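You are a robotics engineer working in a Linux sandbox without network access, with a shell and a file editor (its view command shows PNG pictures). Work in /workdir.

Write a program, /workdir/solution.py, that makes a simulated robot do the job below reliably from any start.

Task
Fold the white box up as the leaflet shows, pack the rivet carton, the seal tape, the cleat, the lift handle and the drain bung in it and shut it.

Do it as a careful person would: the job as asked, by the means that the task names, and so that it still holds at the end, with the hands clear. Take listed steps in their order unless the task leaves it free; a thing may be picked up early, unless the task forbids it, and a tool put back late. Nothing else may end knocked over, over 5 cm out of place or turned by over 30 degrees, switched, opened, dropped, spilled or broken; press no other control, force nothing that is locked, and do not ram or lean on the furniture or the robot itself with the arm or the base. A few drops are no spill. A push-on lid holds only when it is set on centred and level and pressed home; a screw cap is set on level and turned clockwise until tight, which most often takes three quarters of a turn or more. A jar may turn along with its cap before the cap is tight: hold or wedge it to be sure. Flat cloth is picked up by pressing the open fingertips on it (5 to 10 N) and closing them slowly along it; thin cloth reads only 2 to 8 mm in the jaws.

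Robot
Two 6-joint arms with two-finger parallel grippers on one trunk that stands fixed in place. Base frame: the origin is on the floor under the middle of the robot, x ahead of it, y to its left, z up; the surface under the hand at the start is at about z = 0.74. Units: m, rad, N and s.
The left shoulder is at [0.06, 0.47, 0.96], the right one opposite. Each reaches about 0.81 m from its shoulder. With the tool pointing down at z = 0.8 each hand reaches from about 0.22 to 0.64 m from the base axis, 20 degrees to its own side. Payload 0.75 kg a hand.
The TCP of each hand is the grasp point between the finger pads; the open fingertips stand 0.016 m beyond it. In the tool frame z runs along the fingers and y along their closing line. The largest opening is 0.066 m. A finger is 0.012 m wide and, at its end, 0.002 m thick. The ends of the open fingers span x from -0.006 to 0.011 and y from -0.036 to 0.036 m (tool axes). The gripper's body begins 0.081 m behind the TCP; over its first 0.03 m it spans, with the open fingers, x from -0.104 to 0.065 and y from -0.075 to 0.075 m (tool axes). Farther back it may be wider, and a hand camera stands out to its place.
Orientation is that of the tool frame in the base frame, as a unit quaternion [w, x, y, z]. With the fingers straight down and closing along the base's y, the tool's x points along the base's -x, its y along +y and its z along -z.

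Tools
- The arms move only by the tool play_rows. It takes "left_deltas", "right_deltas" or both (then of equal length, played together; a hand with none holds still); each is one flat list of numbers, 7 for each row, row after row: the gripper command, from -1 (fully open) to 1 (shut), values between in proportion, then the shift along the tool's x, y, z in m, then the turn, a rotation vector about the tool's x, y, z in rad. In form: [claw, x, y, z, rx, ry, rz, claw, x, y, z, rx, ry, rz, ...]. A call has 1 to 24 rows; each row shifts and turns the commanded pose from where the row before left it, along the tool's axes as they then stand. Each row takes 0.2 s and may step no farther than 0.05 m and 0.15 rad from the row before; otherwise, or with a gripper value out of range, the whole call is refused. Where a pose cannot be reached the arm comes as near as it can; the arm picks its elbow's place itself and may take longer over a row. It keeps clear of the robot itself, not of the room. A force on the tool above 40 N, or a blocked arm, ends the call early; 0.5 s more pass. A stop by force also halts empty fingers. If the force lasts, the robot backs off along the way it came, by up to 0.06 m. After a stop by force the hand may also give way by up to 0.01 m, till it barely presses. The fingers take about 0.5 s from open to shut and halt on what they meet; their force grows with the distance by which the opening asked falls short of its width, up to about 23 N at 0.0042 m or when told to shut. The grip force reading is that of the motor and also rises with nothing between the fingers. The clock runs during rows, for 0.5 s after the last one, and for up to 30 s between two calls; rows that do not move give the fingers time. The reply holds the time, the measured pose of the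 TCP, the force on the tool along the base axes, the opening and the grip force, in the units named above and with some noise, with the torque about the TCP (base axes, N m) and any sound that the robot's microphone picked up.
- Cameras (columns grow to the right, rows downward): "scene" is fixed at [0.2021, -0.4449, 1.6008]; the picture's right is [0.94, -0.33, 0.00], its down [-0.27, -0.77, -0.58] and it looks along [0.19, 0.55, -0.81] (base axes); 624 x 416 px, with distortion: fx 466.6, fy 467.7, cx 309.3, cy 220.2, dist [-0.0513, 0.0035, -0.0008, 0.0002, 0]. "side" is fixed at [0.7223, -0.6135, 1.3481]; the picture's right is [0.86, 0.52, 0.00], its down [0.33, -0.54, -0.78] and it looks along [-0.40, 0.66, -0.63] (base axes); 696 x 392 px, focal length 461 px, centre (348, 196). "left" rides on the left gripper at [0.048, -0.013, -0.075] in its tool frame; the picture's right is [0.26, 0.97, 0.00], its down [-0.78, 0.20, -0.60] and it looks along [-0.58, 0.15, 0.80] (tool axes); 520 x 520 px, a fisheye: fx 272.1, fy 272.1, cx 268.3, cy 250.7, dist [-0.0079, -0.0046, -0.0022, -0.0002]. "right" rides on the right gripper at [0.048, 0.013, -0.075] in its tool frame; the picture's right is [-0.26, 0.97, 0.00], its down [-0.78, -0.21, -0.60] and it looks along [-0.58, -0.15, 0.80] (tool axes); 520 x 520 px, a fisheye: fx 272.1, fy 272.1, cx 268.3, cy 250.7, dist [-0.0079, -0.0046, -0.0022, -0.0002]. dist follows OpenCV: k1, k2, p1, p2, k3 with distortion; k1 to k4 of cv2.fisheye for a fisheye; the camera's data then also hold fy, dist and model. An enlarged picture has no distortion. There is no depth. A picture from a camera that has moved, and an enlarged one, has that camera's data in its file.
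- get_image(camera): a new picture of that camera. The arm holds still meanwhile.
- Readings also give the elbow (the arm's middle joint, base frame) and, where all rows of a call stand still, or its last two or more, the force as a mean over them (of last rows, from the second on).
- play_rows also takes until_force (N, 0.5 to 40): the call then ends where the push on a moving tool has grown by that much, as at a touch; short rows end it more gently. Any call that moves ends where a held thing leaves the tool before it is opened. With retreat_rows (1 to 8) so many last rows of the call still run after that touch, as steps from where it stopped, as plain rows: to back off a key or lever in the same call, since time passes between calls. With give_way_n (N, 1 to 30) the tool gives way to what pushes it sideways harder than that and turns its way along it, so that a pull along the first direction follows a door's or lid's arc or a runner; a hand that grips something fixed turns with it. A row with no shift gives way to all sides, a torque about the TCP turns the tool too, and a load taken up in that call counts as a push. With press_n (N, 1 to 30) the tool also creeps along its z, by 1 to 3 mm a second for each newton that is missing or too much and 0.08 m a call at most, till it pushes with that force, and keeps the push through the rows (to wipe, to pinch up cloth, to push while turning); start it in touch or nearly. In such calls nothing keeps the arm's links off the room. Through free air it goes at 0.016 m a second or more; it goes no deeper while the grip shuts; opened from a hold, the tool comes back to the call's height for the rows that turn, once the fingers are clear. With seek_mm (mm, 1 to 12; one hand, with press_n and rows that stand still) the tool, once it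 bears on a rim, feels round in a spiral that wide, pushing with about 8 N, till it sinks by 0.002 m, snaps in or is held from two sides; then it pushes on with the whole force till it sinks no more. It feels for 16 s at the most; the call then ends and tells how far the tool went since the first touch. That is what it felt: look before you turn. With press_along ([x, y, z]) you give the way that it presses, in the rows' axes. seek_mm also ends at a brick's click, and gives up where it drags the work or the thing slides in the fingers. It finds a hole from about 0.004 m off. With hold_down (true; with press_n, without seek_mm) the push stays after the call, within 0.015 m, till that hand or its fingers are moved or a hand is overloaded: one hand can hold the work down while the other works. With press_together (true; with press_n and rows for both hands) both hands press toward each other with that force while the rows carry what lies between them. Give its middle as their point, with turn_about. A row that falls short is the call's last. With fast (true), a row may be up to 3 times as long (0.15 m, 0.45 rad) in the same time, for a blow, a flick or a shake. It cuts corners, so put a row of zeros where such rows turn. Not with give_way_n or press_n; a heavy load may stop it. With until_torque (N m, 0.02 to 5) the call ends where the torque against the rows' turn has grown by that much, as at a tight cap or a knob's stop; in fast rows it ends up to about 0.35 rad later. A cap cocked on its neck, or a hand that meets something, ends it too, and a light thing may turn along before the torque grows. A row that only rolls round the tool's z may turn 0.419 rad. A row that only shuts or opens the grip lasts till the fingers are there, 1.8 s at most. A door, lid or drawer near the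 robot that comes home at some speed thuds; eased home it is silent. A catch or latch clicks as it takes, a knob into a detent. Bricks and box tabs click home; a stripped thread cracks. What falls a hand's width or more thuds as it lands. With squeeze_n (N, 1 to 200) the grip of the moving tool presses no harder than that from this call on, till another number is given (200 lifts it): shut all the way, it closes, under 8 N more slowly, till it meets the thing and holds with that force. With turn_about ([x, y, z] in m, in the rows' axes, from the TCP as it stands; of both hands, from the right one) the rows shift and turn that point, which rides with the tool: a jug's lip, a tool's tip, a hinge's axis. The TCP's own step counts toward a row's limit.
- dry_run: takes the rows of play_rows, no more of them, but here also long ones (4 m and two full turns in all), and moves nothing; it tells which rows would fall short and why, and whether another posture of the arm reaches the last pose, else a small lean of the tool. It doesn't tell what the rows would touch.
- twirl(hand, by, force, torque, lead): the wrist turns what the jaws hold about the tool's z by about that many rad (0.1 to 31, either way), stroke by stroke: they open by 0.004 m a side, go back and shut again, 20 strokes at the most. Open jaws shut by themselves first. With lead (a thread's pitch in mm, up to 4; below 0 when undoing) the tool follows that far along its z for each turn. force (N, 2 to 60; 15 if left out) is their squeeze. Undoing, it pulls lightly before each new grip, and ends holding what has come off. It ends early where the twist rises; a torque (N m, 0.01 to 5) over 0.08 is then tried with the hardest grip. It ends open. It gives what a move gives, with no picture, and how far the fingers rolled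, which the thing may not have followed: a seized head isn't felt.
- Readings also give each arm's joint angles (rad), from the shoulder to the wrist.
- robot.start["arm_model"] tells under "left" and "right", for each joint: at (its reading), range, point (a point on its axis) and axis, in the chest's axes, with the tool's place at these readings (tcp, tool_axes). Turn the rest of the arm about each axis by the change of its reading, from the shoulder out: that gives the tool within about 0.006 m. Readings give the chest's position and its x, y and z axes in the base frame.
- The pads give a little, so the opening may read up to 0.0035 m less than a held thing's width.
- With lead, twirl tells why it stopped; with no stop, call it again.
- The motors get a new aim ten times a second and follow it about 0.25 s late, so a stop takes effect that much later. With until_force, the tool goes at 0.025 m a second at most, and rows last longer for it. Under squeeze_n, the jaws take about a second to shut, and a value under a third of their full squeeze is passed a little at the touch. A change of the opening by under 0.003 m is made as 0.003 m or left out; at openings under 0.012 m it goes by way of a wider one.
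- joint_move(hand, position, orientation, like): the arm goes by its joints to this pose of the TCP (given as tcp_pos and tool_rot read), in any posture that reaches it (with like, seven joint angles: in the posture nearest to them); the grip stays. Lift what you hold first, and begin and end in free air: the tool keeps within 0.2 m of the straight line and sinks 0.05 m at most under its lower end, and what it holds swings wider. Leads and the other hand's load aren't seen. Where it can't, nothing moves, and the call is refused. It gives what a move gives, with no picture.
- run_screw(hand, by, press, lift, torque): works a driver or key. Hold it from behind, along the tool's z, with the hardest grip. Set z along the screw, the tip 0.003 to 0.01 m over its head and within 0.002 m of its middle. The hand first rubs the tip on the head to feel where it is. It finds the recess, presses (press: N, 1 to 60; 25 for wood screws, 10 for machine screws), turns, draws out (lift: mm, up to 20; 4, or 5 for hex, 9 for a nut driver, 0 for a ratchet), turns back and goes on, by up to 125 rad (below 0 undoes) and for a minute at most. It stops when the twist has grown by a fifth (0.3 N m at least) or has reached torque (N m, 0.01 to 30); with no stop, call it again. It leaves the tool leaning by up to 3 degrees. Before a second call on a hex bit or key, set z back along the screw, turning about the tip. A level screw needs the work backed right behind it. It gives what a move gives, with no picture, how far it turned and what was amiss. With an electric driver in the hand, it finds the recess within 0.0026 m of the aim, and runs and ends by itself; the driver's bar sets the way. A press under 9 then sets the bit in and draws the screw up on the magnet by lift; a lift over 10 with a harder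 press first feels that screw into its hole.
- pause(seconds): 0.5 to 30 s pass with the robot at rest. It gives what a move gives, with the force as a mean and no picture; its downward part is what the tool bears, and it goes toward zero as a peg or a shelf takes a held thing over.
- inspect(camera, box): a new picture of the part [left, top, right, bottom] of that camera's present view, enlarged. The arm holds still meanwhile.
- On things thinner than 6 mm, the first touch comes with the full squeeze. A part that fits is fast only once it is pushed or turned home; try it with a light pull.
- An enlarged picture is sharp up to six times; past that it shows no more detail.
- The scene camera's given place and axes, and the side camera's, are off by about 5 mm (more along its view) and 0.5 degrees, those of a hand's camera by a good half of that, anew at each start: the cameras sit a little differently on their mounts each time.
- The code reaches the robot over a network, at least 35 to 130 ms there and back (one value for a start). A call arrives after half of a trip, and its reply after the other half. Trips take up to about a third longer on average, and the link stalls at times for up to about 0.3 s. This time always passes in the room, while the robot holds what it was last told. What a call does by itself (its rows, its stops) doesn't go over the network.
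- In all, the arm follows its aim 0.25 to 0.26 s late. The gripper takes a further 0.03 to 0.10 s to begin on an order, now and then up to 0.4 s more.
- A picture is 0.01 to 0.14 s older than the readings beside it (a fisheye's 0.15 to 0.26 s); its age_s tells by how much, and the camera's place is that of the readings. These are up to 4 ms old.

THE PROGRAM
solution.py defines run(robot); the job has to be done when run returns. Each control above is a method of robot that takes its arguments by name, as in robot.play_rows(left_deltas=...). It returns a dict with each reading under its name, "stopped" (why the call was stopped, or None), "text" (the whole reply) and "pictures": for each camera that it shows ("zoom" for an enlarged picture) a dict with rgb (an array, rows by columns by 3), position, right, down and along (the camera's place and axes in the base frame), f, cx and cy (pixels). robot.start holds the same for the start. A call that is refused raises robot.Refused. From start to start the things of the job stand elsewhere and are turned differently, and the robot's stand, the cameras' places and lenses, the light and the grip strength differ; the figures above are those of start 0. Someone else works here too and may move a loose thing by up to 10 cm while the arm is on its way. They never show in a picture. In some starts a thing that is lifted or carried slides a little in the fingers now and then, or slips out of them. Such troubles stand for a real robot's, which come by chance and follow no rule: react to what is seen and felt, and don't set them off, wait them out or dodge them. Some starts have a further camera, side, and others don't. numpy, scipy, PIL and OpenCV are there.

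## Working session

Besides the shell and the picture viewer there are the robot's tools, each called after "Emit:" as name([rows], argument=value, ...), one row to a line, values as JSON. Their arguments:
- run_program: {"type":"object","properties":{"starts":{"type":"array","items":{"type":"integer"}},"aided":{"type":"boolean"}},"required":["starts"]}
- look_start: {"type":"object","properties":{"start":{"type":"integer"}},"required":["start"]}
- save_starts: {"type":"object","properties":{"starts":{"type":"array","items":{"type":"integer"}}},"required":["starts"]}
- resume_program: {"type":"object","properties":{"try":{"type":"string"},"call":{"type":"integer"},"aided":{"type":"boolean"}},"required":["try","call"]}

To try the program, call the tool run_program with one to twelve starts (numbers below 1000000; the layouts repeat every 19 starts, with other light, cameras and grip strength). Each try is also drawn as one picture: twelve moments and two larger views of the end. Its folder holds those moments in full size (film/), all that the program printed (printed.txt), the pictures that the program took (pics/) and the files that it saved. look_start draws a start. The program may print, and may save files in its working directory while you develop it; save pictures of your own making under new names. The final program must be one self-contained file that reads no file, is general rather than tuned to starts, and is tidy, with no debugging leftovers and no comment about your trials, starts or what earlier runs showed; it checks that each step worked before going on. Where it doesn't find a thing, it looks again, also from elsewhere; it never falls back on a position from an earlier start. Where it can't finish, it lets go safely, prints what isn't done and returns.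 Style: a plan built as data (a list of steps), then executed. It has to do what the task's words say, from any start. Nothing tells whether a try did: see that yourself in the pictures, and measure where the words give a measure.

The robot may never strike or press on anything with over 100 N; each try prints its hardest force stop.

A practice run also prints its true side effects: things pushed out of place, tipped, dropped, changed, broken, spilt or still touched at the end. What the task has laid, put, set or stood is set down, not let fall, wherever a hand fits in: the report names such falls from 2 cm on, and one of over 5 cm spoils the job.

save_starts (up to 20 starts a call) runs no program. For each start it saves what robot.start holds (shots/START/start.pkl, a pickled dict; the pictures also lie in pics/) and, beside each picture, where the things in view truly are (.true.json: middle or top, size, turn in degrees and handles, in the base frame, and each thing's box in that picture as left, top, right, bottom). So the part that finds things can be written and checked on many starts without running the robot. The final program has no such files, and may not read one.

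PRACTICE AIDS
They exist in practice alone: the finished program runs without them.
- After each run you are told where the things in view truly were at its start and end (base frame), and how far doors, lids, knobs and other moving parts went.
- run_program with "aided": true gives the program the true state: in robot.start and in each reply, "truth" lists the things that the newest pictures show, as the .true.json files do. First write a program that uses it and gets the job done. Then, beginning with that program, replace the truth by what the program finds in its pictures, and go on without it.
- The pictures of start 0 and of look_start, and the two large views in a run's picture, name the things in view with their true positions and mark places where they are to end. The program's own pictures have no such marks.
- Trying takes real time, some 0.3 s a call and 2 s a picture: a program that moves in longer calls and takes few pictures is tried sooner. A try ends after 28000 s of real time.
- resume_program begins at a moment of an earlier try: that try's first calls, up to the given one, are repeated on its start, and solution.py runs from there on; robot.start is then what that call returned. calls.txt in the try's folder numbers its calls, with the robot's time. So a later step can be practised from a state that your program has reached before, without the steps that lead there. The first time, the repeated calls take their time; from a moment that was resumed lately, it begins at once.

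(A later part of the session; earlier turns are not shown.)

```bash
cd /workdir && cat dev/vision.py
```

```text
# ---------------------------------------------------------------- the box and how it is seen
TABLE, BOARD = 0.74, 0.003
UP = np.array([0.0, 0.0, 1.0])


def box_panels():
    """Each panel: parent, a point of its crease, the way out from it, outline (mm), cut edges."""
    def both(half):
        return half + [(-u, v) for u, v in half[::-1]]

    tabs = [(99.2, -132.5), (95.8, -179.7), (73.5, -179.7), (71.5, -182.7), (40.5, -182.7), (38.5, -179.7)]
    out = {
        "base": (None, (0, 0), (1, 0), both([(101.5, -76.5), (101.5, 76.5)]), []),
        "front": ("base", (0, -76.5), (0, -1), both([(103, -76.5), (103, -125.6)]), [0, 2]),
        "top": ("front", (0, -125.6), (0, -1), both([(99.2, -125.6), (99.2, -132.5)]), [0, 2]),
        "inner": ("top", (0, -132.5), (0, -1), both(tabs), range(11)),
        "back": ("base", (0, 76.5), (0, 1), both([(101.8, 76.5), (101.8, 125.6)]), [0, 2]),
        "lid": ("back", (0, 125.6), (0, 1), both([(96.5, 125.6), (96.5, 268.5)]), []),
        "flap": ("lid", (0, 268.5), (0, 1), both([(92.7, 268.5), (81, 310)]), [0, 1, 2]),
    }
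    for s, name in ((-1, "near"), (1, "far")):
        def at(points):
            return [(s * u, v) for u, v in points]
        out[name] = ("base", (s * 101.5, 0), (s, 0), at([(101.5, -74), (151, -74), (151, 74), (101.5, 74)]), [1])
        out[name + " front ear"] = (name, (s * 127, -73), (0, -1), at(
            [(105.2, -73), (105.2, -133.5), (139, -133.5), (149.2, -113.5), (149.2, -73)]), range(4))
        out[name + " back ear"] = (name, (s * 127, 73), (0, 1), at(
            [(105, 73), (105, 129.6), (139, 129.6), (149.2, 109.6), (149.2, 73)]), range(4))
        out[name + " wing"] = ("lid", (s * 96.5, 197), (s, 0), at(
            [(96.5, 132), (104.5, 133.5), (113.5, 138.5), (122, 148.5), (130, 160), (138.5, 177), (138.5, 246.5),
             (96.5, 263)]), range(7))
    return out


PANELS = box_panels()
NAMES = list(PANELS)
INDEX = {name: k for k, name in enumerate(NAMES)}
OUTLINES = [np.array(PANELS[name][3], float) / 1000 for name in NAMES]


def cut_edges(step=0.004):
    """Points along the cut edges of the flat blank: panel, place, outward normal."""
    rows = []
    slots = [np.array([(37.7, -72.7), (37.7, -68), (74.5, -68), (74.5, -72.7)]) * [s, 1] / 1000 for s in (-1, 1)]
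    shapes = [(k, OUTLINES[k], PANELS[name][4], 1) for k, name in enumerate(NAMES)]
    for k, poly, cuts, out in shapes + [(0, slot, [1, 3], -1) for slot in slots]:
        nxt = np.roll(poly, -1, 0)
        turn = out * np.sign(np.sum(poly[:, 0] * nxt[:, 1] - poly[:, 1] * nxt[:, 0]))
        for e in cuts:
            d = nxt[e] - poly[e]
            count = int(np.linalg.norm(d) / step)
            rows += [[k, *(poly[e] + d * (j + 0.5) / count), 0, *(turn * unit([d[1], -d[0]])), 0] for j in range(count)]
    rows = np.array(rows)
    return rows[:, 0].astype(int), rows[:, 1:4], rows[:, 4:7]


def carried_by():
    """[i, k] tells whether the crease of panel k moves panel i."""
    m = np.eye(len(NAMES), dtype=bool)
    for k, name in enumerate(NAMES[1:], 1):
        m[k] |= m[INDEX[PANELS[name][0]]]
    return m


EDGE_PANEL, EDGE_AT, EDGE_OUT = cut_edges()
CARRIED = carried_by()


def in_polygon(p, poly):
    a, b = poly[None], np.roll(poly, -1, 0)[None]
    x, y = p[:, :1], p[:, 1:2]
    span = b[..., 1] - a[..., 1]
    cross = a[..., 0] + (y - a[..., 1]) * (b[..., 0] - a[..., 0]) / np.where(span == 0, 1e-12, span)
    return (((a[..., 1] > y) != (b[..., 1] > y)) & (x < cross)).sum(1) % 2 == 1


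class Box:
    """The place of the box's floor (under its middle) and the angle of every crease."""

    def __init__(self, x, y, yaw):
        self.t = pose([x, y, TABLE], rz(yaw))
        self.angles = np.zeros(len(NAMES))

    def copy(self):
        other = Box(0, 0, 0)
        other.t, other.angles = self.t.copy(), self.angles.copy()
        return other

    @property
    def yaw(self):
        return np.arctan2(self.t[1, 0], self.t[0, 0])

    def __getitem__(self, name):
        return np.degrees(self.angles[INDEX[name]])

    def __setitem__(self, name, degrees):
        self.angles[INDEX[name]] = np.radians(degrees)

    def frames(self):
        """For each panel: its transform from the flat blank, a point of its crease, the crease's axis."""
        ts, points, axes = [self.t @ pose(UP * BOARD / 2, np.eye(3))], [self.t[:3, 3]], [UP]
        for k, name in enumerate(NAMES[1:], 1):
            parent, at, out = PANELS[name][:3]
            p, a, t = np.array([*at, 0]) / 1000, np.array([out[1], -out[0], 0.0]), ts[INDEX[parent]]
            r = rotm(a * self.angles[k])
            ts.append(t @ pose(p - r @ p, r))
            points.append(t[:3, :3] @ p + t[:3, 3])
            axes.append(t[:3, :3] @ a)
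        return np.array(ts), np.array(points), np.array(axes)

    def seen_edges(self, eye, pick=slice(None)):
        """The rims of the faces turned to the eye: points, outward normals, tangents, whether in sight."""
        ts = self.frames()[0]
        panel = EDGE_PANEL[pick]
        r, o = ts[panel, :3, :3], ts[panel, :3, 3]
        p = np.einsum("nij,nj->ni", r, EDGE_AT[pick]) + o
        out, face = np.einsum("nij,nj->ni", r, EDGE_OUT[pick]), r[:, :, 2]
        slant = ((eye - p) * face).sum(1) / np.linalg.norm(eye - p, axis=1)
        p = p + face * (np.sign(slant) * BOARD / 2)[:, None]
        free = np.abs(slant) > 0.1
        for k, t in enumerate(ts):
            a, e = (p - t[:3, 3]) @ t[:3, :3], (eye - t[:3, 3]) @ t[:3, :3]
            i = np.flatnonzero((a[:, 2] * e[2] < 0) & (panel != k) & free)
            if len(i):
                hit = a[i] + (e - a[i]) * (a[i, 2] / (a[i, 2] - e[2]))[:, None]
                free[i[in_polygon(hit, OUTLINES[k])]] = False
        return p, out, np.cross(face, out), free


class View(Camera):
    """A picture made ready for finding the rims of white board."""

    def __init__(self, pic, name, q=None):
        super().__init__(pic)
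        self.name, self.q, self.given = name, q, self.t.copy()
        rgb = cv2.GaussianBlur(self.rgb.astype(np.float32), (0, 0), 0.8)
        self.white = np.percentile(rgb[..., 0], 95)
        self.blue = rgb[..., 2] / self.white
        smooth = cv2.GaussianBlur(rgb, (0, 0), 1.2)
        self.pale = (smooth[..., 2] + 1) / (smooth[..., 0] + 1)
        self.dark = smooth[..., 0] < 0.45 * self.white
        bulk = cv2.morphologyEx((self.dark & (self.pale > 0.7)).astype(np.uint8), cv2.MORPH_OPEN, np.ones((7, 7)))
        self.hidden = cv2.dilate(bulk, np.ones((9, 9))).astype(np.float32)

    def rims(self, box, pick=slice(None)):
        """The box's rims in the picture: points, pixels, outward pixel normals, whether in sight."""
        p, out, along, free = box.seen_edges(self.t[:3, 3], pick)
        u = self.project(p)
        t = self.project(p + 1e-4 * along) - u
        n = np.column_stack([t[:, 1], -t[:, 0]]) / np.maximum(np.linalg.norm(t, axis=1), 1e-9)[:, None]
        n *= np.sign(((self.project(p + 1e-4 * out) - u) * n).sum(1))[:, None]
        free &= ((p - self.t[:3, 3]) @ self.t[:3, 2] > 0.02) & (sample(self.hidden, u, 1.0) < 0.01)
        return p, u, n, free


def nudged(t, x):
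    return pose(t[:3, 3] + x[:3], rotm(x[3:]) @ t[:3, :3])


def difference(a, b):
    return np.r_[a[:3, 3] - b[:3, 3], rotv(a[:3, :3] @ b[:3, :3].T)]


def refine(box, views, reaches, place, creases, slack):
    """Fit the box's place, its creases and the cameras to the rims seen; the last three are how far each may be off."""
    n = 6 + len(NAMES)
    sigma = np.maximum(np.r_[place, creases, np.tile(slack, len(views))], 1e-7)
    x, first, cams = np.zeros(len(sigma)), box.copy(), [v.t.copy() for v in views]
    for reach in reaches:
        _, points, axes = box.frames()
        found = []
        for j, v in enumerate(views):
            p, u, nrm, free = v.rims(box)
            v.sought, v.matched = free, np.zeros(len(p), bool)
            if not free.any():
                continue
            i = np.flatnonzero(free)
            off, depth = find_steps(v.blue, u[i], nrm[i], reach, v.hidden)
            i, off = i[depth > 0.06], off[depth > 0.06]
            v.matched[i] = np.abs(off) < 1.3
            p, u, nrm = p[i], u[i], nrm[i]
            g = np.column_stack([((v.project(p + 1e-5 * e) - u) * nrm).sum(1) / 1e-5 for e in np.eye(3)])
            jac = np.zeros((len(i), len(x)))
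            jac[:, :3], jac[:, 3:6] = g, np.cross(p - box.t[:3, 3], g)
            jac[:, 6:n] = (np.cross(axes[None], p[:, None] - points[None]) * g[:, None]).sum(2) * CARRIED[EDGE_PANEL[i]]
            jac[:, n + 6 * j:n + 6 * j + 6] = -np.hstack([g, np.cross(p - v.t[:3, 3], g)])
            found.append((jac * sigma, off, np.hypot(0.7, 0.0007 * np.linalg.norm(g, axis=1))))
        if not found:
            return np.zeros((len(x), len(x)))
        jac, off, noise = (np.concatenate(a) for a in zip(*found))
        dx = np.zeros(len(x))
        for scale in (0.7, 0.4, 0.25, 0.25):
            w = noise ** -2.0 / (1 + ((off - jac @ dx) / (scale * reach + 0.3)) ** 2) ** 2
            info = jac.T * w @ jac
            dx = np.linalg.solve(info + np.eye(len(x)), jac.T * w @ off - x / sigma)
        x += dx * sigma
        box.t, box.angles = nudged(first.t, x[:6]), first.angles + x[6:n]
        for j, v in enumerate(views):
            v.t = nudged(cams[j], x[n + 6 * j:n + 6 * j + 6])
    return info / np.outer(sigma, sigma)


def table_grid(centre, half, cell, z):
    s = np.arange(-half, half + cell / 2, cell)
    x, y = np.meshgrid(centre[0] + s, centre[1] + s)
    return np.stack([x, y, np.full_like(x, z)], -1)


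def find_blank(views, centre, half, yaws, cell=0.005):
    """The place at which the flat blank best explains the pale patch on the table, and how well."""
    grid = table_grid(centre, half + 0.35, cell, TABLE + BOARD)
    votes = 0
    for v in views:
        px = v.project(grid)
        ahead = (grid - v.t[:3, 3]) @ v.t[:3, 2] > 0.03
        lit = (sample((~v.dark).astype(np.float32), px) > 0.99) & ahead
        if lit.sum() > 200:
            pale = sample(v.pale, px)
            wood, board = np.percentile(pale[lit], [8, 92])
            votes = votes + lit * np.clip((pale - (wood + board) / 2) / 0.06, -1, 1)
    votes = np.clip(votes + np.zeros(grid.shape[:2]), -1, 1).astype(np.float32)
    k, best = int(round(0.35 / cell)), (-1, None)
    for yaw in yaws:
        mask = np.zeros((2 * k + 1, 2 * k + 1), np.uint8)
        for poly in OUTLINES:
            cv2.fillPoly(mask, [np.round((poly @ rz(yaw)[:2, :2].T / cell + k) * 16).astype(np.int32)], 1, shift=4)
        disc = cv2.getStructuringElement(cv2.MORPH_ELLIPSE, (9, 9))
        wide, core = cv2.dilate(mask, disc).astype(np.float32), cv2.erode(mask, disc).astype(np.float32)
        shape = 2 * mask - wide - 0.8 * core
        _, score, _, (i, j) = cv2.minMaxLoc(cv2.matchTemplate(votes, shape / np.abs(shape).sum(), cv2.TM_CCORR))
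        if score > best[0]:
            best = score, Box(*grid[j + k, i + k, :2], yaw)
    return best


def sight_blank(view, box):
    """Where a camera stands relative to the flat blank, and how sharply that is known; None if it is not seen well."""
    _, rough = find_blank([view], box.t[:2, 3], 0.05, box.yaw + np.radians(np.arange(-8, 9, 2)))
    still = np.zeros(len(NAMES))
    info = refine(rough, [view], (14, 10, 8, 6, 4, 3, 2, 2), np.zeros(6), still, [0.02] * 3 + [0.06] * 3)[-6:, -6:]
    if view.matched.sum() < 130 or view.matched.sum() < 0.6 * view.sought.sum():
        return None
    cov = np.linalg.inv(info + np.eye(6)) + np.diag([0.0003] * 3 + [0.0012] * 3) ** 2
    return inv(rough.t) @ view.t, np.linalg.cholesky(np.linalg.inv(cov)).T


def finger_outline():
    """Points and tangents along the outline of the open fingers as the hand's camera sees them (tool frame)."""
    a, da = np.array([7.67, 36.0, 15.46]), np.array([0.213, 0.402, -1])
    b, db = np.array([-1.75, 33.0, 15.56]), np.array([-0.351, 0.095, -1])
    end = np.array([9.42, 0, -0.1])
    rows = [(a + t * da, da) for t in range(2, 30, 2)] + [(b + t * db, -db) for t in range(2, 60, 3)]
    rows = np.array(rows + [(b + t * end, unit(end)) for t in np.linspace(0.2, 0.8, 6)])
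    return np.vstack([rows[:, 0], rows[:, 0] * [1, -1, 1]]) / 1000, np.vstack([rows[:, 1], rows[:, 1] * [-1, 1, -1]])


def find_mount(views, nominal):
    """The camera's place on the hand, from the outline of the open fingers in its pictures."""
    cam, (p, along) = views[0], finger_outline()
    img = cv2.GaussianBlur(np.log(np.mean([v.rgb.mean(2) for v in views], 0).astype(np.float32) + 20), (0, 0), 0.8)

    def pixels(x, points):
        t = nudged(nominal, x)
        return cam.lens((points - t[:3, 3]) @ t[:3, :3])

    def outline(x):
        u = pixels(x, p)
        t = pixels(x, p + 1e-4 * along) - u
        return u, np.column_stack([-t[:, 1], t[:, 0]]) / np.linalg.norm(t, axis=1)[:, None]

    def contrast(x):
        u, n = outline(x)
        return (sample(img, u - 3 * n) - sample(img, u + 3 * n)).sum()

    steps = np.arange(-0.009, 0.0091, 0.001)
    x = max((np.r_[nominal[:3, :3] @ [a, b, c], 0, 0, 0] for a in steps for b in steps for c in (-0.003, 0, 0.003)),
            key=contrast)
    sigma = np.array([0.0025] * 3 + [0.0045] * 3)
    for reach in (6, 4, 3, 2, 2):
        u, n = outline(x)
        off, depth = find_steps(img, u, n, reach)
        w = (depth > 0.1) / (1 + (4 * off / reach) ** 2) / 0.3 ** 2
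        jac = np.column_stack([((pixels(x + 1e-5 * e, p) - u) * n).sum(1) / 1e-5 for e in np.eye(6)])
        x = x + np.linalg.solve(jac.T * w @ jac + np.diag(sigma ** -2), jac.T * w @ off - x / sigma ** 2)
    return nudged(nominal, x)


class Calibration:
    """How the arms and the cameras truly stand, from sightings of the flat blank."""
    ARM = np.array([0.006] * 3 + [0.04] * 3 + [0.005] * 3 + [0.006] * 3 + [0.0004] * 3 + [0.003] * 3)
    FIXED = np.array([0.006] * 3 + [0.008] * 3)

    def __init__(self, start):
        self.mount = {h: inv(read_pose(start, h)) @ Camera(start["pictures"][h]).t for h in HANDS}
        self.x = {name: np.zeros(18 if name in HANDS else 6) for name in start["pictures"]}
        self.sightings, self.places = [], []

    def footing(self, hand):
        x, pivot = self.x[hand], np.array([0.3, 0.15 * SIDE[hand], 0.85])
        r = rotm(x[9:12])
        return pose(x[6:9] + pivot - r @ pivot, r)

    def tool(self, hand, q):
        return self.footing(hand) @ fk(hand, q + self.x[hand][:6])

    def joints(self, hand, tool):
        return ik(hand, inv(self.footing(hand)) @ tool) - self.x[hand][:6]

    def camera(self, name, q, given):
        if name in HANDS:
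            return self.tool(name, q) @ pose(self.x[name][12:15], rotm(self.x[name][15:])) @ self.mount[name]
        return nudged(given, self.x[name])

    def add(self, views, box):
        """Take in pictures of the flat blank lying near box; returns its place and the cameras that saw it."""
        used = []
        for v in views:
            v.t = self.camera(v.name, v.q, v.given)
            seen = sight_blank(v, box)
            if seen:
                self.sightings.append((v.name, v.q, v.given, len(self.places), *seen))
                used.append(v.name)
        if not used:
            return box, used
        self.places.append([*box.t[:2, 3], box.yaw])
        sigma = np.concatenate([self.ARM if name in HANDS else self.FIXED for name in self.x])
        cuts = np.cumsum([len(x) for x in self.x.values()])

        def misfit(y):
            *parts, places = np.split(y, cuts)
            self.x, self.places = dict(zip(self.x, parts)), places.reshape(-1, 3).tolist()
            boxes = [Box(*p).t for p in self.places]
            return np.concatenate([root @ difference(boxes[k] @ rel, self.camera(name, q, given))
                                   for name, q, given, k, rel, root in self.sightings] + [y[:len(sigma)] / sigma])

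        y = np.concatenate(list(self.x.values()) + self.places)
        misfit(least_squares(misfit, y, loss="soft_l1", f_scale=2, x_scale=0.01, max_nfev=25, ftol=1e-4).x)
        return Box(*self.places[-1]), used
```

```bash
cd /workdir && cat dev/body.py dev/rig.py dev/moves.py
```

```text
# ---------------------------------------------------------------- room for the arms
DECK_FRONT, DECK_BOTTOM, DECK_TOP = 0.18, 0.77, 0.833


def along_edges(corners, pairs, step):
    return np.vstack([np.linspace(corners[i], corners[k], 2 + int(np.linalg.norm(corners[i] - corners[k]) / step))
                      for i, k in pairs])


def frustum(a, b):
    """Points on the edges between two level rectangles, each x, x, y, y, z in mm."""
    corners = np.array([(r[i], r[k], r[4]) for r in (a, b) for i, k in ((0, 2), (1, 2), (1, 3), (0, 3))]) / 1000
    pairs = [(k + n, (k + 1) % 4 + n) for k in range(4) for n in (0, 4)] + [(k, k + 4) for k in range(4)]
    return np.unique(along_edges(corners, pairs, 0.022), axis=0)


FINGER = np.vstack([frustum((-3, 9, 0, 2.5, 16), (-24, 22, 2, 26, -45)),
                    frustum((-26, 26, 0, 27, -55), (-26, 26, 0, 27, -76))])
HOUSING = np.vstack([frustum((-22, 22, -75, 75, -81), (-22, 22, -75, 75, -101)),
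                     frustum((-104, -45, -22, 22, -96), (-122, -45, -22, 22, -150)),
                     frustum((42, 66, -23, -3, -72), (42, 66, -23, -3, -93))])


def body(hand, q, gap):
    """Balls (x, y, z, radius) that outline an arm and its hand, the fingers first."""
    t, joints, _ = chain(hand, q)
    finger = FINGER + [0, gap / 2, 0]
    points = np.vstack([finger, finger * [1, -1, 1], HOUSING * [1, SIDE[hand], 1]]) @ t[:3, :3].T + t[:3, 3]
    links = along_edges([joints[0], joints[2], joints[3], t[:3, 3] - 0.125 * t[:3, 2]], [(0, 1), (1, 2), (2, 3)], 0.035)
    return np.vstack([np.c_[points, np.zeros(len(points))], np.c_[links, np.full(len(links), 0.036)]])


def apart(a, b):
    return (cdist(a[:, :3], b[:, :3]) - a[:, 3:] - b[:, 3]).min()


def off_deck(balls):
    d = np.column_stack([balls[:, 0] - DECK_FRONT, np.maximum(DECK_BOTTOM - balls[:, 2], balls[:, 2] - DECK_TOP)])
    return (np.linalg.norm(np.maximum(d, 0), axis=1) + np.minimum(d.max(1), 0) - balls[:, 3]).min()


def joint_room(q):
    """How far (scaled to m) the joints are from their ends, from a stretched elbow and from a straight wrist."""
    return 0.06 * min((q - LIMITS[:, 0]).min() - 0.08, (LIMITS[:, 1] - q).min() - 0.08, q[2] - 0.55, q[4] - 0.2)


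def box_balls(box, step=0.03):
    ts = box.frames()[0]
    rims = [along_edges(np.c_[poly, np.zeros(len(poly))], [(k - 1, k) for k in range(len(poly))], step) @ t[:3, :3].T
            + t[:3, 3] for poly, t in zip(OUTLINES, ts)]
    return np.c_[np.vstack(rims), np.zeros(sum(map(len, rims)))]


class Ground:
    """How high things stand on the table, cell by cell."""
    CENTRE, HALF, CELL = np.array([0.45, 0.05]), 0.7, 0.005

    def __init__(self):
        self.grid = table_grid(self.CENTRE, self.HALF, self.CELL, TABLE)
        self.height = np.zeros(self.grid.shape[:2], np.float32)
        self.free = np.ones_like(self.height)

    def mark(self, taken):
        """Small things count as low; what is wide rises towards its middle, like a leaflet's stand."""
        inside = ndimage.distance_transform_edt(taken) * self.CELL
        self.height = np.where(taken, np.clip(1.2 * inside, 0.024, 0.27), 0).astype(np.float32)
        self.free = (ndimage.distance_transform_edt(~taken) * self.CELL - inside).astype(np.float32)

    def cells(self, p):
        return (p[:, :2] - self.CENTRE + self.HALF) / self.CELL

    def room(self, balls):
        cells = self.cells(balls)
        beside, above = sample(self.free, cells, 1.0), balls[:, 2] - TABLE - np.maximum(sample(self.height, cells), 0.024)
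        return (np.maximum(beside, 0.7 * above) - balls[:, 3]).min()


def rooms(ground, arms):
    """The spare room (m) of each kind for arms given as joints and opening."""
    balls = {h: body(h, *arms[h]) for h in arms}
    out = {"the other arm": apart(*balls.values()) - 0.016} if len(arms) > 1 else {}
    for h, b in balls.items():
        out.update({h + " joints": joint_room(arms[h][0]), h + " deck": off_deck(b) - 0.012,
                    h + " table": b[2 * len(FINGER):, 2].min() - TABLE + 0.0, h + " things": ground.room(b) - 0.003})
    return out


# ---------------------------------------------------------------- moving the soft arms
TIP = pose([0.003, 0.0, 0.016], np.eye(3))
FRICTION = np.array([0.005, 0.0125, 0.007, 0.0015, 0.001, 0.0045])
COMPLIANCE = 1 / np.array([250.0, 265.0, 227.0, 40.0, 40.0, 20.0])
OPEN = 0.066


def sag(hand, q):
    """How far the arm's own weight pulls each joint from its aim."""
    t, p, a = chain(hand, q)
    upper, fore, along, across = (np.cross(v, -UP) @ a.T for v in (p[2] - p[1], p[3] - p[2], t[:3, 2], t[:3, 0]))
    outer = fore + 0.06 * along
    return np.array([0, 42.6 * upper[1] + 38.1 * outer[1], 26.6 * outer[2], 11.6 * along[3] - 2.1 * across[3],
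                     8.8 * along[4] - 0.9 * across[4], 0]) / 1000


def aim(z, y=None, x=None):
    """Tool axes with the fingers along z and the closing line (or the camera's side) towards y (or x)."""
    z = unit(z)
    x = unit(np.cross(y, z)) if x is None else unit(x - z * (z @ x))
    return np.column_stack([x, np.cross(z, x), z])


class Goal:
    """Where the fingertips are to be, how far open, and with what force they push on the work."""

    def __init__(self, p, r, gap=None, push=(0, 0, 0)):
        self.p, self.r, self.gap, self.push = np.array(p, float), np.array(r), gap, np.array(push, float)

    def but(self, by=(0, 0, 0), **new):
        return Goal(**{"p": self.p + by, "r": self.r, "gap": self.gap, "push": self.push, **new})

    def towards(self, other, s):
        return Goal(self.p + s * (other.p - self.p), self.r @ rotm(s * rotv(self.r.T @ other.r)),
                    self.gap + s * (other.gap - self.gap), self.push + s * (other.push - self.push))


class Trouble(Exception):
    """A step did not work."""


class Rig:
    """The robot with its calibration: takes true fingertip goals, gives true poses and pictures."""

    def __init__(self, robot):
        self.robot, self.reply = robot, robot.start
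        self.cal, self.ground = Calibration(robot.start), Ground()
        self.lenses = {name: Camera(pic) for name, pic in robot.start["pictures"].items()}
        self.aims, self.goal, self.slide = {}, {}, {}
        self.trim = {h: np.zeros(3) for h in HANDS}
        for h in HANDS:
            q = self.joints(h)
            self.aims[h], self.goal[h], self.slide[h] = fk(h, q - sag(h, q)), self.here(h), np.zeros(6)
            if np.linalg.norm(rotv(DOWN @ self.aims[h][:3, :3])) < 0.03:
                self.aims[h][:3, :3] = DOWN

    def joints(self, hand):
        return ik(hand, read_pose(self.reply, hand))

    def tip(self, hand):
        return self.cal.tool(hand, self.joints(hand)) @ TIP

    def gap(self, hand):
        return self.reply[hand + "_grip_width"]

    def here(self, hand):
        t = self.tip(hand)
        return Goal(t[:3, 3], t[:3, :3], self.goal[hand].gap if hand in self.goal else self.gap(hand))

    def miss(self, hand):
        return self.goal[hand].p - self.tip(hand)[:3, 3]

    def joints_for(self, hand, goal):
        return self.cal.joints(hand, pose(goal.p, goal.r) @ inv(TIP))

    def rooms(self, **goals):
        return rooms(self.ground, {h: (self.joints_for(h, g), OPEN if g.gap is None else g.gap) for h, g in goals.items()})

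    def room(self, **paths):
        """The least spare room while the hands go through these goals together."""
        paths = {h: p if isinstance(p, list) else [p] for h, p in paths.items()}
        for h, path in paths.items():
            if np.abs(np.diff([self.joints_for(h, g) for g in path], axis=0)).max(initial=0) > 3:
                return -0.05
        return min(min(self.rooms(**{h: p[min(k, len(p) - 1)] for h, p in paths.items()}).values())
                   for k in range(max(map(len, paths.values()))))

    def row(self, hand, goal, last_q):
        """One row towards a goal, allowing for the joints' sag, friction and give."""
        q = self.joints_for(hand, goal.but(self.trim[hand]))
        self.slide[hand] = np.clip(self.slide[hand] + (q - last_q) / 0.003, -1, 1)
        load = COMPLIANCE * (goal.push @ jacobian(hand, q)[:3])
        step = inv(self.aims[hand]) @ fk(hand, q - sag(hand, q) + FRICTION * self.slide[hand] + load)
        shift, turn = step[:3, 3], rotv(step[:3, :3])
        shift, turn = shift / max(1, np.linalg.norm(shift) / 0.049), turn / max(1, np.linalg.norm(turn) / 0.149)
        self.aims[hand] = self.aims[hand] @ pose(shift, rotm(turn))
        return [float(np.clip(1 - 2 * goal.gap / OPEN, -1, 1)), *shift.tolist(), *turn.tolist()], q

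    def move(self, speed=0.1, rest=0, trims=None, squeeze=200, **paths):
        """Lead the hands through their goals together; a hand whose list is shorter waits at its last."""
        paths = {h: p if isinstance(p, list) else [p] for h, p in paths.items()}
        rows, q = {h: [] for h in paths}, {h: self.joints_for(h, self.goal[h].but(self.trim[h])) for h in paths}
        self.trim.update(trims or {})
        for k in range(max(map(len, paths.values()))):
            legs = {}
            for h, path in paths.items():
                g = path[min(k, len(path) - 1)]
                legs[h] = self.goal[h], g.but(gap=self.goal[h].gap if g.gap is None else g.gap)
            n = int(np.ceil(max(max(np.linalg.norm(b.p - a.p) / (0.2 * speed), np.linalg.norm(b.push - a.push) / 6,
                                    np.linalg.norm(rotv(a.r.T @ b.r)) / 0.13, 1) for a, b in legs.values())))
            for h, (a, b) in legs.items():
                for j in range(1, n + 1):
                    row, q[h] = self.row(h, a.towards(b, j / n), q[h])
                    rows[h].append(row)
                self.goal[h] = b
        for h in rows:
            rows[h] += [rows[h][-1][:1] + [0.0] * 6] * rest
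        for k in range(0, len(rows[h]), 24):
            self.reply = self.robot.play_rows(squeeze_n=squeeze, **{h + "_deltas": sum(rows[h][k:k + 24], []) for h in rows})
            if self.reply["stopped"] or "out of reach" in self.reply["text"]:
                for h in rows:
                    self.aims[h], self.goal[h] = fk(h, self.joints(h) - sag(h, self.joints(h))), self.here(h)
                raise Trouble(self.reply["stopped"] or "a hand could not reach")

    def way(self, hand, a, b):
        """Goals from a to b along which the joints turn evenly."""
        qa, qb = self.joints_for(hand, a), self.joints_for(hand, b)
        n = 1 + int(max(np.linalg.norm(b.p - a.p) / 0.033, np.linalg.norm((qb - qa)[3:]) / 0.12))
        tips = [self.cal.tool(hand, qa + (qb - qa) * k / n) @ TIP for k in range(1, n)]
        return [Goal(t[:3, 3], t[:3, :3], b.gap) for t in tips] + [b]

    def travel(self, hand, goal, clear, below=0.0, squeeze=200):
        """Go up, over what is in the way (the balls clear, by below more) and down to a goal in free air."""
        start, other = self.goal[hand].but(push=(0, 0, 0)), OTHER[hand]
        best = (-1, None)
        for height in TABLE + below + np.array([0.05, 0.09, 0.13, 0.18, 0.24]):
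            a, b = (g.but(UP * max(height - g.p[2], 0)) for g in (start, goal))
            way = self.way(hand, a, b)
            room = min(self.room(**{hand: way[::2], other: self.goal[other]}), min(
                min(apart(body(hand, self.joints_for(hand, g), OPEN), clear) - 0.025, g.p[2] - TABLE - 0.03) - below
                for g in way[::2]))
            if room > best[0] + 0.002:
                best = room, [a] + way + [goal]
            if room > 0.004:
                break
        self.move(speed=0.2, squeeze=squeeze, **{hand: best[1]})
        self.learn_trim(hand)

    def settle(self, hand, within=0.001, axes=(1, 1, 1), tries=4):
        """Trim the aim till the free fingertips are at their goal."""
        for _ in range(tries):
            miss = self.miss(hand) * axes
            if np.linalg.norm(miss) < within:
                return
            self.move(trims={hand: np.clip(self.trim[hand] + 0.7 * miss, -0.02, 0.02)}, **{hand: self.goal[hand]})

    def learn_trim(self, hand):
        self.trim[hand] = self.trim[hand] + 0.4 * self.miss(hand)

    def look(self, name, at=None, radius=None):
        """A calibrated picture, enlarged to a ball round a point if one is given."""
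        q, lens = self.joints(name) if name in HANDS else None, self.lenses[name]
        t = self.cal.camera(name, q, lens.t)
        if at is None:
            pic = self.robot.get_image(camera=name)["pictures"][name]
        else:
            size = np.array(lens.rgb.shape[1::-1])
            u = np.clip(lens.lens((at - t[:3, 3]) @ t[:3, :3]), 10, size - 10)
            k = lens.f[0] * radius / np.linalg.norm(at - t[:3, 3])
            part = np.r_[np.maximum(u - k, 0), np.minimum(u + k, size)]
            pic = self.robot.inspect(camera=name, box=[int(v) for v in part])["pictures"]["zoom"]
        view = View(pic, name, q)
        view.t = t
        return view

    def roomiest(self, options, enough=0.004):
        """The first of the options (paths by hand) that has room enough, else the one with most."""
        return max(options, key=lambda paths: min(self.room(**paths), enough))


# ---------------------------------------------------------------- the hands' moves, in the box's own axes
def lean(degrees, heading):
    """The fingers' direction: down, and leaning so far towards that heading (degrees)."""
    a, b = np.radians([degrees, heading])
    return np.array([np.sin(a) * np.cos(b), np.sin(a) * np.sin(b), -np.cos(a)])


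def level(heading):
    return lean(90, heading)


def polar(radius, degrees):
    return radius * np.array([np.cos(np.radians(degrees)), np.sin(np.radians(degrees))])


def at(box, place, z, camera, gap, push=(0, 0, 0), finger=None):
    """A goal in the box's axes (mm); with finger, the place is that of the fingertip lying towards that heading."""
    turn, r = rz(box.yaw), aim(z, x=level(camera) if np.isscalar(camera) else camera)
    p = np.array(place, float)
    if finger is not None:
        p -= np.sign(r[:, 1] @ level(finger)) * gap / 2 * r[:, 1]
    return Goal([*box.t[:2, 3], TABLE] + turn @ p / 1000, turn @ r, gap / 1000, turn @ push)


def resting(goal, force):
    """The goal raised so that the fingertips' lowest corner is at its height, pressing down."""
    drop = 0.0055 * abs(goal.r[2, 0]) + (goal.gap / 2 + 0.002) * abs(goal.r[2, 1])
    return goal.but(UP * drop, push=-UP * force)


def pin(box, u, v, tilt, heading, force=10, gap=50):
    """Both fingertips press the board to the table."""
    return resting(at(box, (u, v, 3), lean(tilt, heading), heading + 180, gap), force)


def ear_pinch(box, s, angle, shut):
    """The jaws across the end of a front ear, one finger in the slit beside it, with the side raised by angle."""
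    out, up = polar(22.2 if shut else 24.7, angle) + polar(1.5, angle - 90)
    return at(box, (s * (101.5 + out), -134.5, 1.5 + up), lean(angle, 90 - 90 * s), 90 * s, 30 if shut else 44)


def side_push(box, s, angle, clear=0):
    """The outer finger of the open hand behind a side that stands at angle."""
    if angle < 85:
        out, up = polar(np.interp(angle, [20, 50, 85], [44, 42, 48]) + clear, angle) + [1.5, -12]
    else:
        out, up = polar(36, angle) + polar(1.5 + clear, angle - 90)
    return at(box, (s * (101.5 + out), -10, max(1.5 + up, 5)), -UP, -90, 60, finger=90 - 90 * s)


def ear_push(box, s, end, side):
    """One finger sweeps an ear in (end -1 front, 1 back), and the jaws then press it against its side."""
    wall, goals = 101.5 + 47 * np.cos(np.radians(side)), []
    for angle, clear, gap in ((0, 9, 10), (20, 0, 10), (50, 0, 25), (80, 0, 48), (110, 0, 48), (135, 0, 48)):
        bulk = 1.5 + clear + 10 * max(polar(1, angle)[0], 0) + polar(11.5, angle)[1]
        v, inward = polar(31, angle) + polar(bulk, angle - 90)
        goals.append(at(box, (s * (wall - inward), end * (73 + v), 28), -UP, -90, gap, finger=90 + 90 * s))
    shut = at(box, (s * (wall - 3), end * 49, 28), -UP, -90, 0)
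    return goals + [at(box, (s * (wall - 6), end * 53, 28), -UP, -90, 26), shut]
```

```bash
cd /workdir && cat dev/job.py dev/devtools.py dev/mk.py dev/e10.py dev/o.sh dev/ed.py dev/off.py
```

```text
# ---------------------------------------------------------------- the job
SIDES = {-1: "near", 1: "far"}
PARK = {"left": Goal([0.26, 0.42, 1.05], DOWN, OPEN), "right": Goal([0.30, -0.28, 1.0], DOWN, OPEN)}


class Job:
    def __init__(self, robot):
        self.rig, self.box = Rig(robot), None

    def survey(self):
        rig = self.rig
        first = [View(rig.robot.start["pictures"]["left"], "left")]
        rig.move(speed=0.2, **PARK)
        views = [rig.look(name) for name in rig.lenses if name not in HANDS]
        score, self.box = find_blank(first + views, [0.4, 0.1], 0.3, np.radians(np.arange(-180, 180, 5)))
        c = self.box.t[:3, 3]
        stations = {
            "left": [((0, 0.10, 0.20), 0, 0, 180), ((0, 0.12, 0.15), 30, -60, 110), ((0.04, 0.04, 0.14), 30, 20, 120),
                     ((0, 0.0, 0.14), 10, -45, 60), ((-0.05, 0.04, 0.14), 30, -140, 100), ((0, -0.02, 0.18), 10, 120, 220)],
            "right": [((0, -0.24, 0.20), 5, 90, 230), ((0, -0.16, 0.14), 35, 70, 270), ((0.05, -0.20, 0.13), 35, 10, 240),
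                      ((0, -0.12, 0.13), 50, 70, 150), ((-0.05, -0.18, 0.13), 35, 140, 300), ((0, -0.24, 0.12), 10, 60, 280)]}
        for h in HANDS:
            own = []
            for offset, tilt, heading, side in stations[h]:
                p = np.array([np.clip(c[0], 0.34, 0.40), min(c[1], 0.25 if h == "left" else 0.16), TABLE]) + offset
                rig.move(speed=0.2, rest=2, **{h: Goal(p, aim(lean(tilt, heading), x=level(side)))})
                own.append(rig.look(h))
                rig.learn_trim(h)
            rig.cal.mount[h] = find_mount(own, rig.cal.mount[h])
            views += own
            rig.move(speed=0.2, **{h: PARK[h]})
        self.box, used = rig.cal.add(views, self.box)
        print(score, used, self.box.t[:2, 3] * 1000, np.degrees(self.box.yaw))

    def local(self, hand):
        """The fingertips in the box's axes (mm)."""
        return (self.rig.tip(hand)[:3, 3] - [*self.box.t[:2, 3], TABLE]) @ rz(self.box.yaw) * 1000

    def go(self, hand, goal, above=0.0):
        self.rig.travel(hand, goal.but(UP * above, push=(0, 0, 0)), box_balls(self.box))

    def park(self, *hands):
        for h in hands or HANDS:
            if np.linalg.norm(self.rig.goal[h].p - PARK[h].p) > 0.01:
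                self.go(h, PARK[h])

    def press(self, **goals):
        for h, g in goals.items():
            self.go(h, g, 0.012)
        self.rig.move(speed=0.04, **goals)

    def watch(self, cameras=None, shift=0.004, loose=(), play=12, reaches=(12, 9, 6, 4, 3, 2, 2)):
        """Fit the box to new pictures; the creases named loose may be off by play degrees."""
        rig, views = self.rig, []
        balls = box_balls(self.box)[:, :3]
        middle = (balls.min(0) + balls.max(0)) / 2
        for name in cameras or [name for name in rig.lenses if name not in HANDS]:
            views.append(rig.look(name) if name in HANDS else rig.look(name, middle, np.linalg.norm(balls - middle, axis=1).max()))
        creases = np.radians([play if name in loose else 1.5 for name in NAMES])
        creases[0] = 0
        refine(self.box, views, reaches, [shift, shift, 0, 0, 0, 6 * shift], creases, [0.0004] * 3 + [0.0015] * 3)
        return views

    def best_place(self, paths, wanted=0.006):
        """The place for the box, near where it lies, that leaves the hands most room for their paths."""
        rig, now = self.rig, np.array([*self.box.t[:2, 3], self.box.yaw])

        def placed(p):
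            box = Box(*p)
            box.angles = self.box.angles
            return box

        def box_room(p):
            balls = box_balls(placed(p))
            return min(rig.ground.room(balls) - 0.004, off_deck(balls) - 0.004)

        def merit(p, least):
            cost = 0.012 * np.linalg.norm((p - now) * [1, 1, 0.15]) + 0.003 * np.any(p != now)
            room = min(wanted, box_room(p))
            if room - cost > least:
                room = min(room, *(rig.room(**path) for path in paths(placed(p))))
            return room - cost

        best = merit(now, -1), now
        grid = itertools.product(np.arange(0.30, 0.47, 0.03), np.arange(0.06, 0.31, 0.04), np.radians([-12, 0, 12]))
        steps = np.array(list(itertools.product((-1, 0, 1), repeat=3))) * [0.01, 0.014, 0.07]
        for k in range(3):
            for p in np.array(list(grid)) if k == 0 else best[1] + steps / k:
                best = max(best, (merit(p, best[0]), p), key=lambda pair: pair[0])
        print("place", round(best[0] * 1000), best[1] * [1000, 1000, 57.3])
        return placed(best[1])

    def slide(self, paths):
        """Slide the box, with both hands pressing on it, to where the paths have room."""
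        for _ in range(3):
            goal = self.best_place(paths)
            step = difference(goal.t, self.box.t)
            if np.linalg.norm(step * [1, 1, 1, 0, 0, 0.15]) < 0.004:
                return
            way = [Box(*(self.box.t[:2, 3] + k * step[:2]), self.box.yaw + k * step[5]) for k in np.linspace(0, 1, 6)]
            pads = self.rig.roomiest({"left": [pin(box, 0, 50, 10, -90, 5) for box in way],
                                      "right": [pin(box, u, -155, tilt, heading, 5) for box in way]}
                                     for tilt in (20, 30, 38) for u in (-50, 0, 50) for heading in (70, 45, 95))
            self.press(**{h: pads[h][0] for h in HANDS})
            self.rig.move(**pads)
            self.box.t = goal.t
            self.rig.move(**{h: [self.rig.here(h), self.rig.here(h).but(UP * 0.09)] for h in HANDS})
            self.watch(list(self.rig.lenses), 0.01, reaches=(24, 18, 12, 9, 6, 4, 3, 2, 2))

    def raise_side(self, s):
        rig, name = self.rig, SIDES[s]

        def hold(box):
            return pin(box, -10, -100, 38, 80, 14)

        self.slide(lambda box: [{"left": [ear_pinch(box, s, a, a > 0) for a in (0, 25, 50)]},
                                {"left": [side_push(box, s, 19, 10), side_push(box, s, 175)], "right": hold(box)}])
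        self.park("right")
        self.go("left", ear_pinch(self.box, s, 0, False), 0.014)
        rig.move(rest=1, left=rig.goal["left"])
        self.watch(["left"])
        rig.move(left=ear_pinch(self.box, s, 0, False).but(UP * 0.008))
        rig.settle("left", 0.0007, (1, 1, 0))
        rig.move(speed=0.03, left=ear_pinch(self.box, s, 0, False).but(push=-UP))
        show("down", "left")
        rig.slide["left"] *= 0
        rig.move(rest=2, left=ear_pinch(self.box, s, 0, True))
        show("shut", "left")
        rig.move(speed=0.06, left=[ear_pinch(self.box, s, a, True) for a in range(10, 51, 10)])
        peek()
        rig.move(speed=0.06, left=[ear_pinch(self.box, s, a, True) for a in (40, 30, 22)])
        rig.move(rest=1, left=rig.goal["left"].but(gap=0.046))
        self.box[name] = 21
        self.go("left", side_push(self.box, s, 21, 12), 0.04)
        self.press(right=hold(self.box))
        self.watch(["scene", "left"], loose=[name])
        compare()
        start = self.box[name]
        rig.move(speed=0.07, left=[side_push(self.box, s, start, 12)]
                 + [side_push(self.box, s, a) for a in np.linspace(start, 178, 12)])
        show("over"), peek()
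        rig.move(speed=0.1, left=[side_push(self.box, s, a, 4) for a in np.linspace(160, 86, 5)]
                 + [side_push(self.box, s, 60, 10)])
        self.box[name] = 85
        rig.move(rest=1, left=rig.goal["left"].but(UP * 0.05))
        self.watch(["scene", "left"], loose=[name], play=20, reaches=(24, 18, 12, 9, 6, 4, 3, 2, 2))
        compare()

    def fold_ear(self, s, end):
        rig, name = self.rig, SIDES[s] + (" back ear" if end > 0 else " front ear")
        hold = pin(self.box, -10, -160, 35, 80, 14) if end < 0 else pin(self.box, -10, -90, 38, 80, 14)
        if np.linalg.norm(hold.p - rig.goal["right"].p) > 0.01:
            self.press(right=hold)
        path = ear_push(self.box, s, end, self.box[SIDES[s]])
        self.go("left", path[0], 0.035)
        rig.move(speed=0.07, rest=2, left=path)
        show(name), peek()
        rig.move(left=[path[-3], path[-4], path[-4].but(UP * 0.05)])
        self.box[name] = 85
        self.watch(["scene", "left"], loose=[name, SIDES[s]], play=20, reaches=(24, 18, 12, 9, 6, 4, 3, 2, 2))
        compare()


# ==== development harness (not part of the final program)
import pickle, base64, zlib, time, traceback
np.set_printoptions(precision=1, suppress=True, linewidth=200)
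import builtins
_out = open('out.txt', 'w')
def print(*a, **k): builtins.print(*a, **k, file=_out, flush=True)
class Spy:
    def __init__(s, robot): s._r, s.start, s.Refused, s.n, s.log, s.rig = robot, robot.start, robot.Refused, 0, [], None
    def __getattr__(s, name):
        def call(**kw):
            r = getattr(s._r, name)(**kw); s.n += 1
            if name == 'play_rows':
                g = s.rig
                s.log.append(dict(kind='move', n=s.n, hands=[h for h in HANDS if h + '_deltas' in kw], r={k: v for k, v in r.items() if k not in ('pictures', 'truth')},
                    aims={h: g.aims[h].copy() for h in HANDS}, slide=dict(g.slide), trim=dict(g.trim), goal={h: dict(vars(g.goal[h])) for h in HANDS}))
                odd = [l for l in r['text'].split('\n') if not l.startswith(('time', 'left_', 'right_', 'chest', 'left joints', 'right joints', 'stops so far'))]
                if odd or r['stopped']: print('  !! call', s.n, odd, r['stopped'])
            s.truth = r.get('truth')
            return r
        return call
_look = Rig.look
def look_logged(self, name, at=None, radius=None):
    v = _look(self, name, at, radius)
    v.n = self.robot.n; cv2.imwrite(f'p{v.n:03d}_{name}.jpg', v.rgb[:, :, ::-1], [1, 97])
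    self.robot.log.append(dict(kind='pic', n=self.robot.n, name=name, q=v.q, t=v.t.copy(), given=v.given, f=v.f, c=v.c, model=v.model, dist=v.dist, truth=self.robot.truth,
        tips={h: self.tip(h) for h in HANDS}, gaps={h: self.gap(h) for h in HANDS}, box=(JOB.box.t.copy(), JOB.box.angles.copy()) if getattr(JOB, 'box', None) else None))
    return v
Rig.look = look_logged
JOB = None
def truth_line():
    T = JOB.rig.robot.truth or []
    return ' '.join(f"{t['name'][10:]}={t['now']:.0f}" if 'now' in t else f"box={t['centre']},{t['yaw']},{t['tilt']}" for t in T if 'now' in t or t['name'] == 'white box')
def snap(tag):
    spy = JOB.rig.robot; JOB.rig.robot = None
    for l in JOB.rig.lenses.values(): l.rgb = np.zeros_like(l.rgb)
    def plain(o):
        if isinstance(o, dict): return {k: plain(v) for k, v in o.items()}
        if isinstance(o, (list, tuple)): return type(o)(plain(v) for v in o)
        if isinstance(o, View): return None
        if type(o).__name__ in globals() and hasattr(o, '__dict__'): return {'__cls': type(o).__name__, **plain(vars(o))}
        return o
    open(f'snap_{spy.n}.pkl', 'wb').write(zlib.compress(pickle.dumps((spy.n, plain(JOB))))); JOB.rig.robot = spy
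    print(f'== snap {spy.n} {tag} t={JOB.rig.reply["time"]}')
def unplain(o):
    if isinstance(o, dict):
        d = {k: unplain(v) for k, v in o.items()}
        if '__cls' in d:
            x = object.__new__(globals()[d.pop('__cls')]); x.__dict__.update(d); return x
        return d
    if isinstance(o, (list, tuple)): return type(o)(unplain(v) for v in o)
    return o
def run(robot):
    global JOB
    spy = Spy(robot)
    if STATE:
        spy.n, d = pickle.loads(zlib.decompress(base64.b64decode(STATE))); JOB = unplain(d); JOB.rig.robot = spy
    else: JOB = Job(spy)
    spy.rig = JOB.rig
    try: experiment(JOB)
    except Exception: print(*[l for l in traceback.format_exc().split("\n") if "~~" not in l and "^^" not in l][-8:], sep="\n")
    pickle.dump(spy.log, open('log.pkl', 'wb')); snap('end')
def show(tag, *hands):
    rig = JOB.rig
    print(rig.robot.n, tag, *[f"| {h[0]} {JOB.local(h)} e{(rig.tip(h)[:3,3]-rig.goal[h].p)@rz(JOB.box.yaw)*1000} F{np.array(rig.reply.get(h+'_mean force',rig.reply[h+'_ft_force']))@rz(JOB.box.yaw)} g{rig.gap(h)*1000:.1f}" for h in hands or HANDS])
def peek(u=0, v=0, r=0.2, cams=('scene',), w=20):
    for c in cams: JOB.rig.look(c, JOB.box.t[:3, 3] + rz(JOB.box.yaw) @ [u, v, w] / 1000, r) if r else JOB.rig.look(c)
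    print('    pic', JOB.rig.robot.n, truth_line())
def true_angle(name):
    for t in JOB.rig.robot.truth or []:
        if t['name'] == 'white box ' + name: return t['now']
    return -1
TRUE_NAME = {'front wall': 'front', 'wall top': 'top', 'inner wall': 'inner', 'back wall': 'back', 'lid': 'lid', 'lid flap': 'flap'}
for a_, b_ in (('left', 'near'), ('right', 'far')):
    TRUE_NAME.update({a_ + ' side': b_, a_ + ' front ear': b_ + ' front ear', a_ + ' back ear': b_ + ' back ear', a_ + ' lid wing': b_ + ' wing'})
def short(n): return ''.join(w[0] for w in n.split()) if ' ' in n else n
def truth_line(est=False):
    out = []
    for t in JOB.rig.robot.truth or []:
        if t['name'] == 'white box':
            c = np.array(t['centre']); b = JOB.box
            out.insert(0, f"box off {((c - b.t[:3, 3]) @ rz(b.yaw) * 1000).round().astype(int)} {t['yaw'] - np.degrees(b.yaw):.0f}" + (f" tilt {t['tilt']}" if t['tilt'] else ''))
        elif 'now' in t and t['name'][10:] in TRUE_NAME:
            n = TRUE_NAME[t['name'][10:]]
            if abs(t['now']) > 1.5 or (est and abs(JOB.box[n]) > 2.5): out.append(f"{short(n)}={t['now']:.0f}" + (f"({JOB.box[n]:.0f})" if est else ''))
    return ' '.join(out[:1] + sorted(out[1:]))
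def compare(): print('    seen', JOB.rig.robot.n, truth_line(True))
_move = Rig.move
def move_checked(self, speed=0.1, rest=0, trims=None, squeeze=200, **paths):
    P = {h: paths.get(h, self.goal[h]) for h in HANDS}; P = {h: p if isinstance(p, list) else [p] for h, p in P.items()}; worst = (0,)
    for k in range(max(map(len, P.values()))):
        for n, v in self.rooms(**{h: p[min(k, len(p) - 1)] for h, p in P.items()}).items():
            if n.split()[0] in paths or n.startswith('the'): worst = min(worst, (round(v * 1000), n, k))
    if worst[0] < 0: print('  ?? call', self.robot.n + 1, worst)
    return _move(self, speed, rest, trims, squeeze, **paths)
Rig.move = move_checked
import sys,base64,glob
exp=sys.argv[1]; st=''
if len(sys.argv)>2: st=base64.b64encode(open(glob.glob(f'runs/{sys.argv[2]}*/snap_{sys.argv[3]}.pkl')[0],'rb').read()).decode()
parts=open('dev/parts.txt').read().split()
src=''.join(open(f'dev/{n}.py').read() for n in parts+['devtools',exp])+f'\nSTATE = "{st}"\n'
compile(src,'s','exec'); open('solution.py','w').write(src)
def experiment(j):
    for s in (1,-1): j.raise_side(s); snap('side')
    for s,e in ((-1,1),(1,1),(1,-1),(-1,-1)): j.fold_ear(s,e); snap('ear')
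    j.park(); j.watch(loose=NAMES,play=5); compare()
#!/bin/bash
# o.sh [cols h] [pic numbers...] : print the last run's output and make a montage
d=${D:-$(ls -d runs/* | tail -1)}; echo $d; [ -z "$Q" ] && cut -c1-${W:-190} $d/out.txt | sed -E 's/ [a-z ]+=-?0\b//g'
if [ $# -ge 2 ]; then c=$1; h=$2; shift 2; if [ $# -gt 0 ]; then f=$(for n in "$@"; do ls $d/p$(printf %03d $n)_*; done); else f=$(ls $d/p[0-9]*.jpg); fi; python3 dev/mont.py $c $h $f; fi
def ed(name,*pairs):
    p=f'/workdir/dev/{name}.py'; s=open(p).read()
    for a,b in zip(pairs[::2],pairs[1::2]):
        if a not in s: print('MISSING in',name,':',a[:70])
        s=s.replace(a,b)
    open(p,'w').write(s)
def put(name,text):
    """replace (or append) the functions / methods given in text, by name"""
    import re
    p=f'/workdir/dev/{name}.py'; s=open(p).read()
    text=text.strip('\n'); ind=re.match(r' *',text).group()
    for blk in re.split(rf'\n+(?={ind}(?:def|class) )',text):
        head=re.match(rf'{ind}(def|class) \w+',blk).group()
        m=re.search(rf'^{head}\b.*?(?=\n+ {{0,{len(ind)}}}[^ \n]|\n*\Z)',s,re.S|re.M)
        if m: s=s[:m.start()]+blk+s[m.end():]
        else: s=s.rstrip('\n')+('\n\n' if ind else '\n\n\n')+blk+'\n'
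    open(p,'w').write(s)
def cut(name,*fns):
    import re
    p=f'/workdir/dev/{name}.py'; s=open(p).read()
    for fn in fns:
        ind=re.search(rf'^( *)(def|class) {fn}\b',s,re.M).group(1)
        s=re.sub(rf'^{ind}(def|class) {fn}\b.*?(\n+(?= {{0,{len(ind)}}}[^ \n])|\Z)','',s,count=1,flags=re.S|re.M)
    open(p,'w').write(s)
exec(''.join(open(f'/workdir/dev/{n}.py').read() for n in open('/workdir/dev/parts.txt').read().split()))
import pickle,itertools,time,types
np.set_printoptions(precision=2,suppress=True,linewidth=200)
rig=Rig(types.SimpleNamespace(start=pickle.load(open('/workdir/shots/0/start.pkl','rb'))))
def world(foot=.50,y0=.10,items=-.02):
    x,y=rig.ground.grid[...,0],rig.ground.grid[...,1]
    rig.ground.mark(((x>foot+.06*(y-y0))&(y>y0)&(y<y0+.45)&(x<.95))|((y<items)&(x>.24)&((y*200).round()%4<2)))
def why(**paths):
    paths = {h: p if isinstance(p, list) else [p] for h, p in paths.items()}; out={}
    for k in range(max(map(len, paths.values()))):
        for n,v in rig.rooms(**{h: p[min(k, len(p) - 1)] for h, p in paths.items()}).items():
            if v<out.get(n,(1,))[0]: out[n]=(v,k)
    return ', '.join(f'{n} {v*1000:.0f}@{k}' for n,(v,k) in sorted(out.items(),key=lambda a:a[1])[:3])
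def box_room(b):
    B=box_balls(b); return min(rig.ground.room(B),off_deck(B))
def scan(f,xs=(.32,.35,.38,.41),ys=(.18,.22,.26),yaws=(-15,0,15,30),top=4):
    res=[]
    for x,y,a in itertools.product(xs,ys,yaws):
        b=Box(x,y,np.radians(a)); P=f(b); res.append((min(rig.room(**P),box_room(b)),x,y,a,P,b))
    for r,x,y,a,P,b in sorted(res,key=lambda r:-r[0])[:top]: print(f'  {r*1000:.0f}',round(x,3),round(y,3),a,f'box {box_room(b)*1000:.0f};',why(**P))
world()
```

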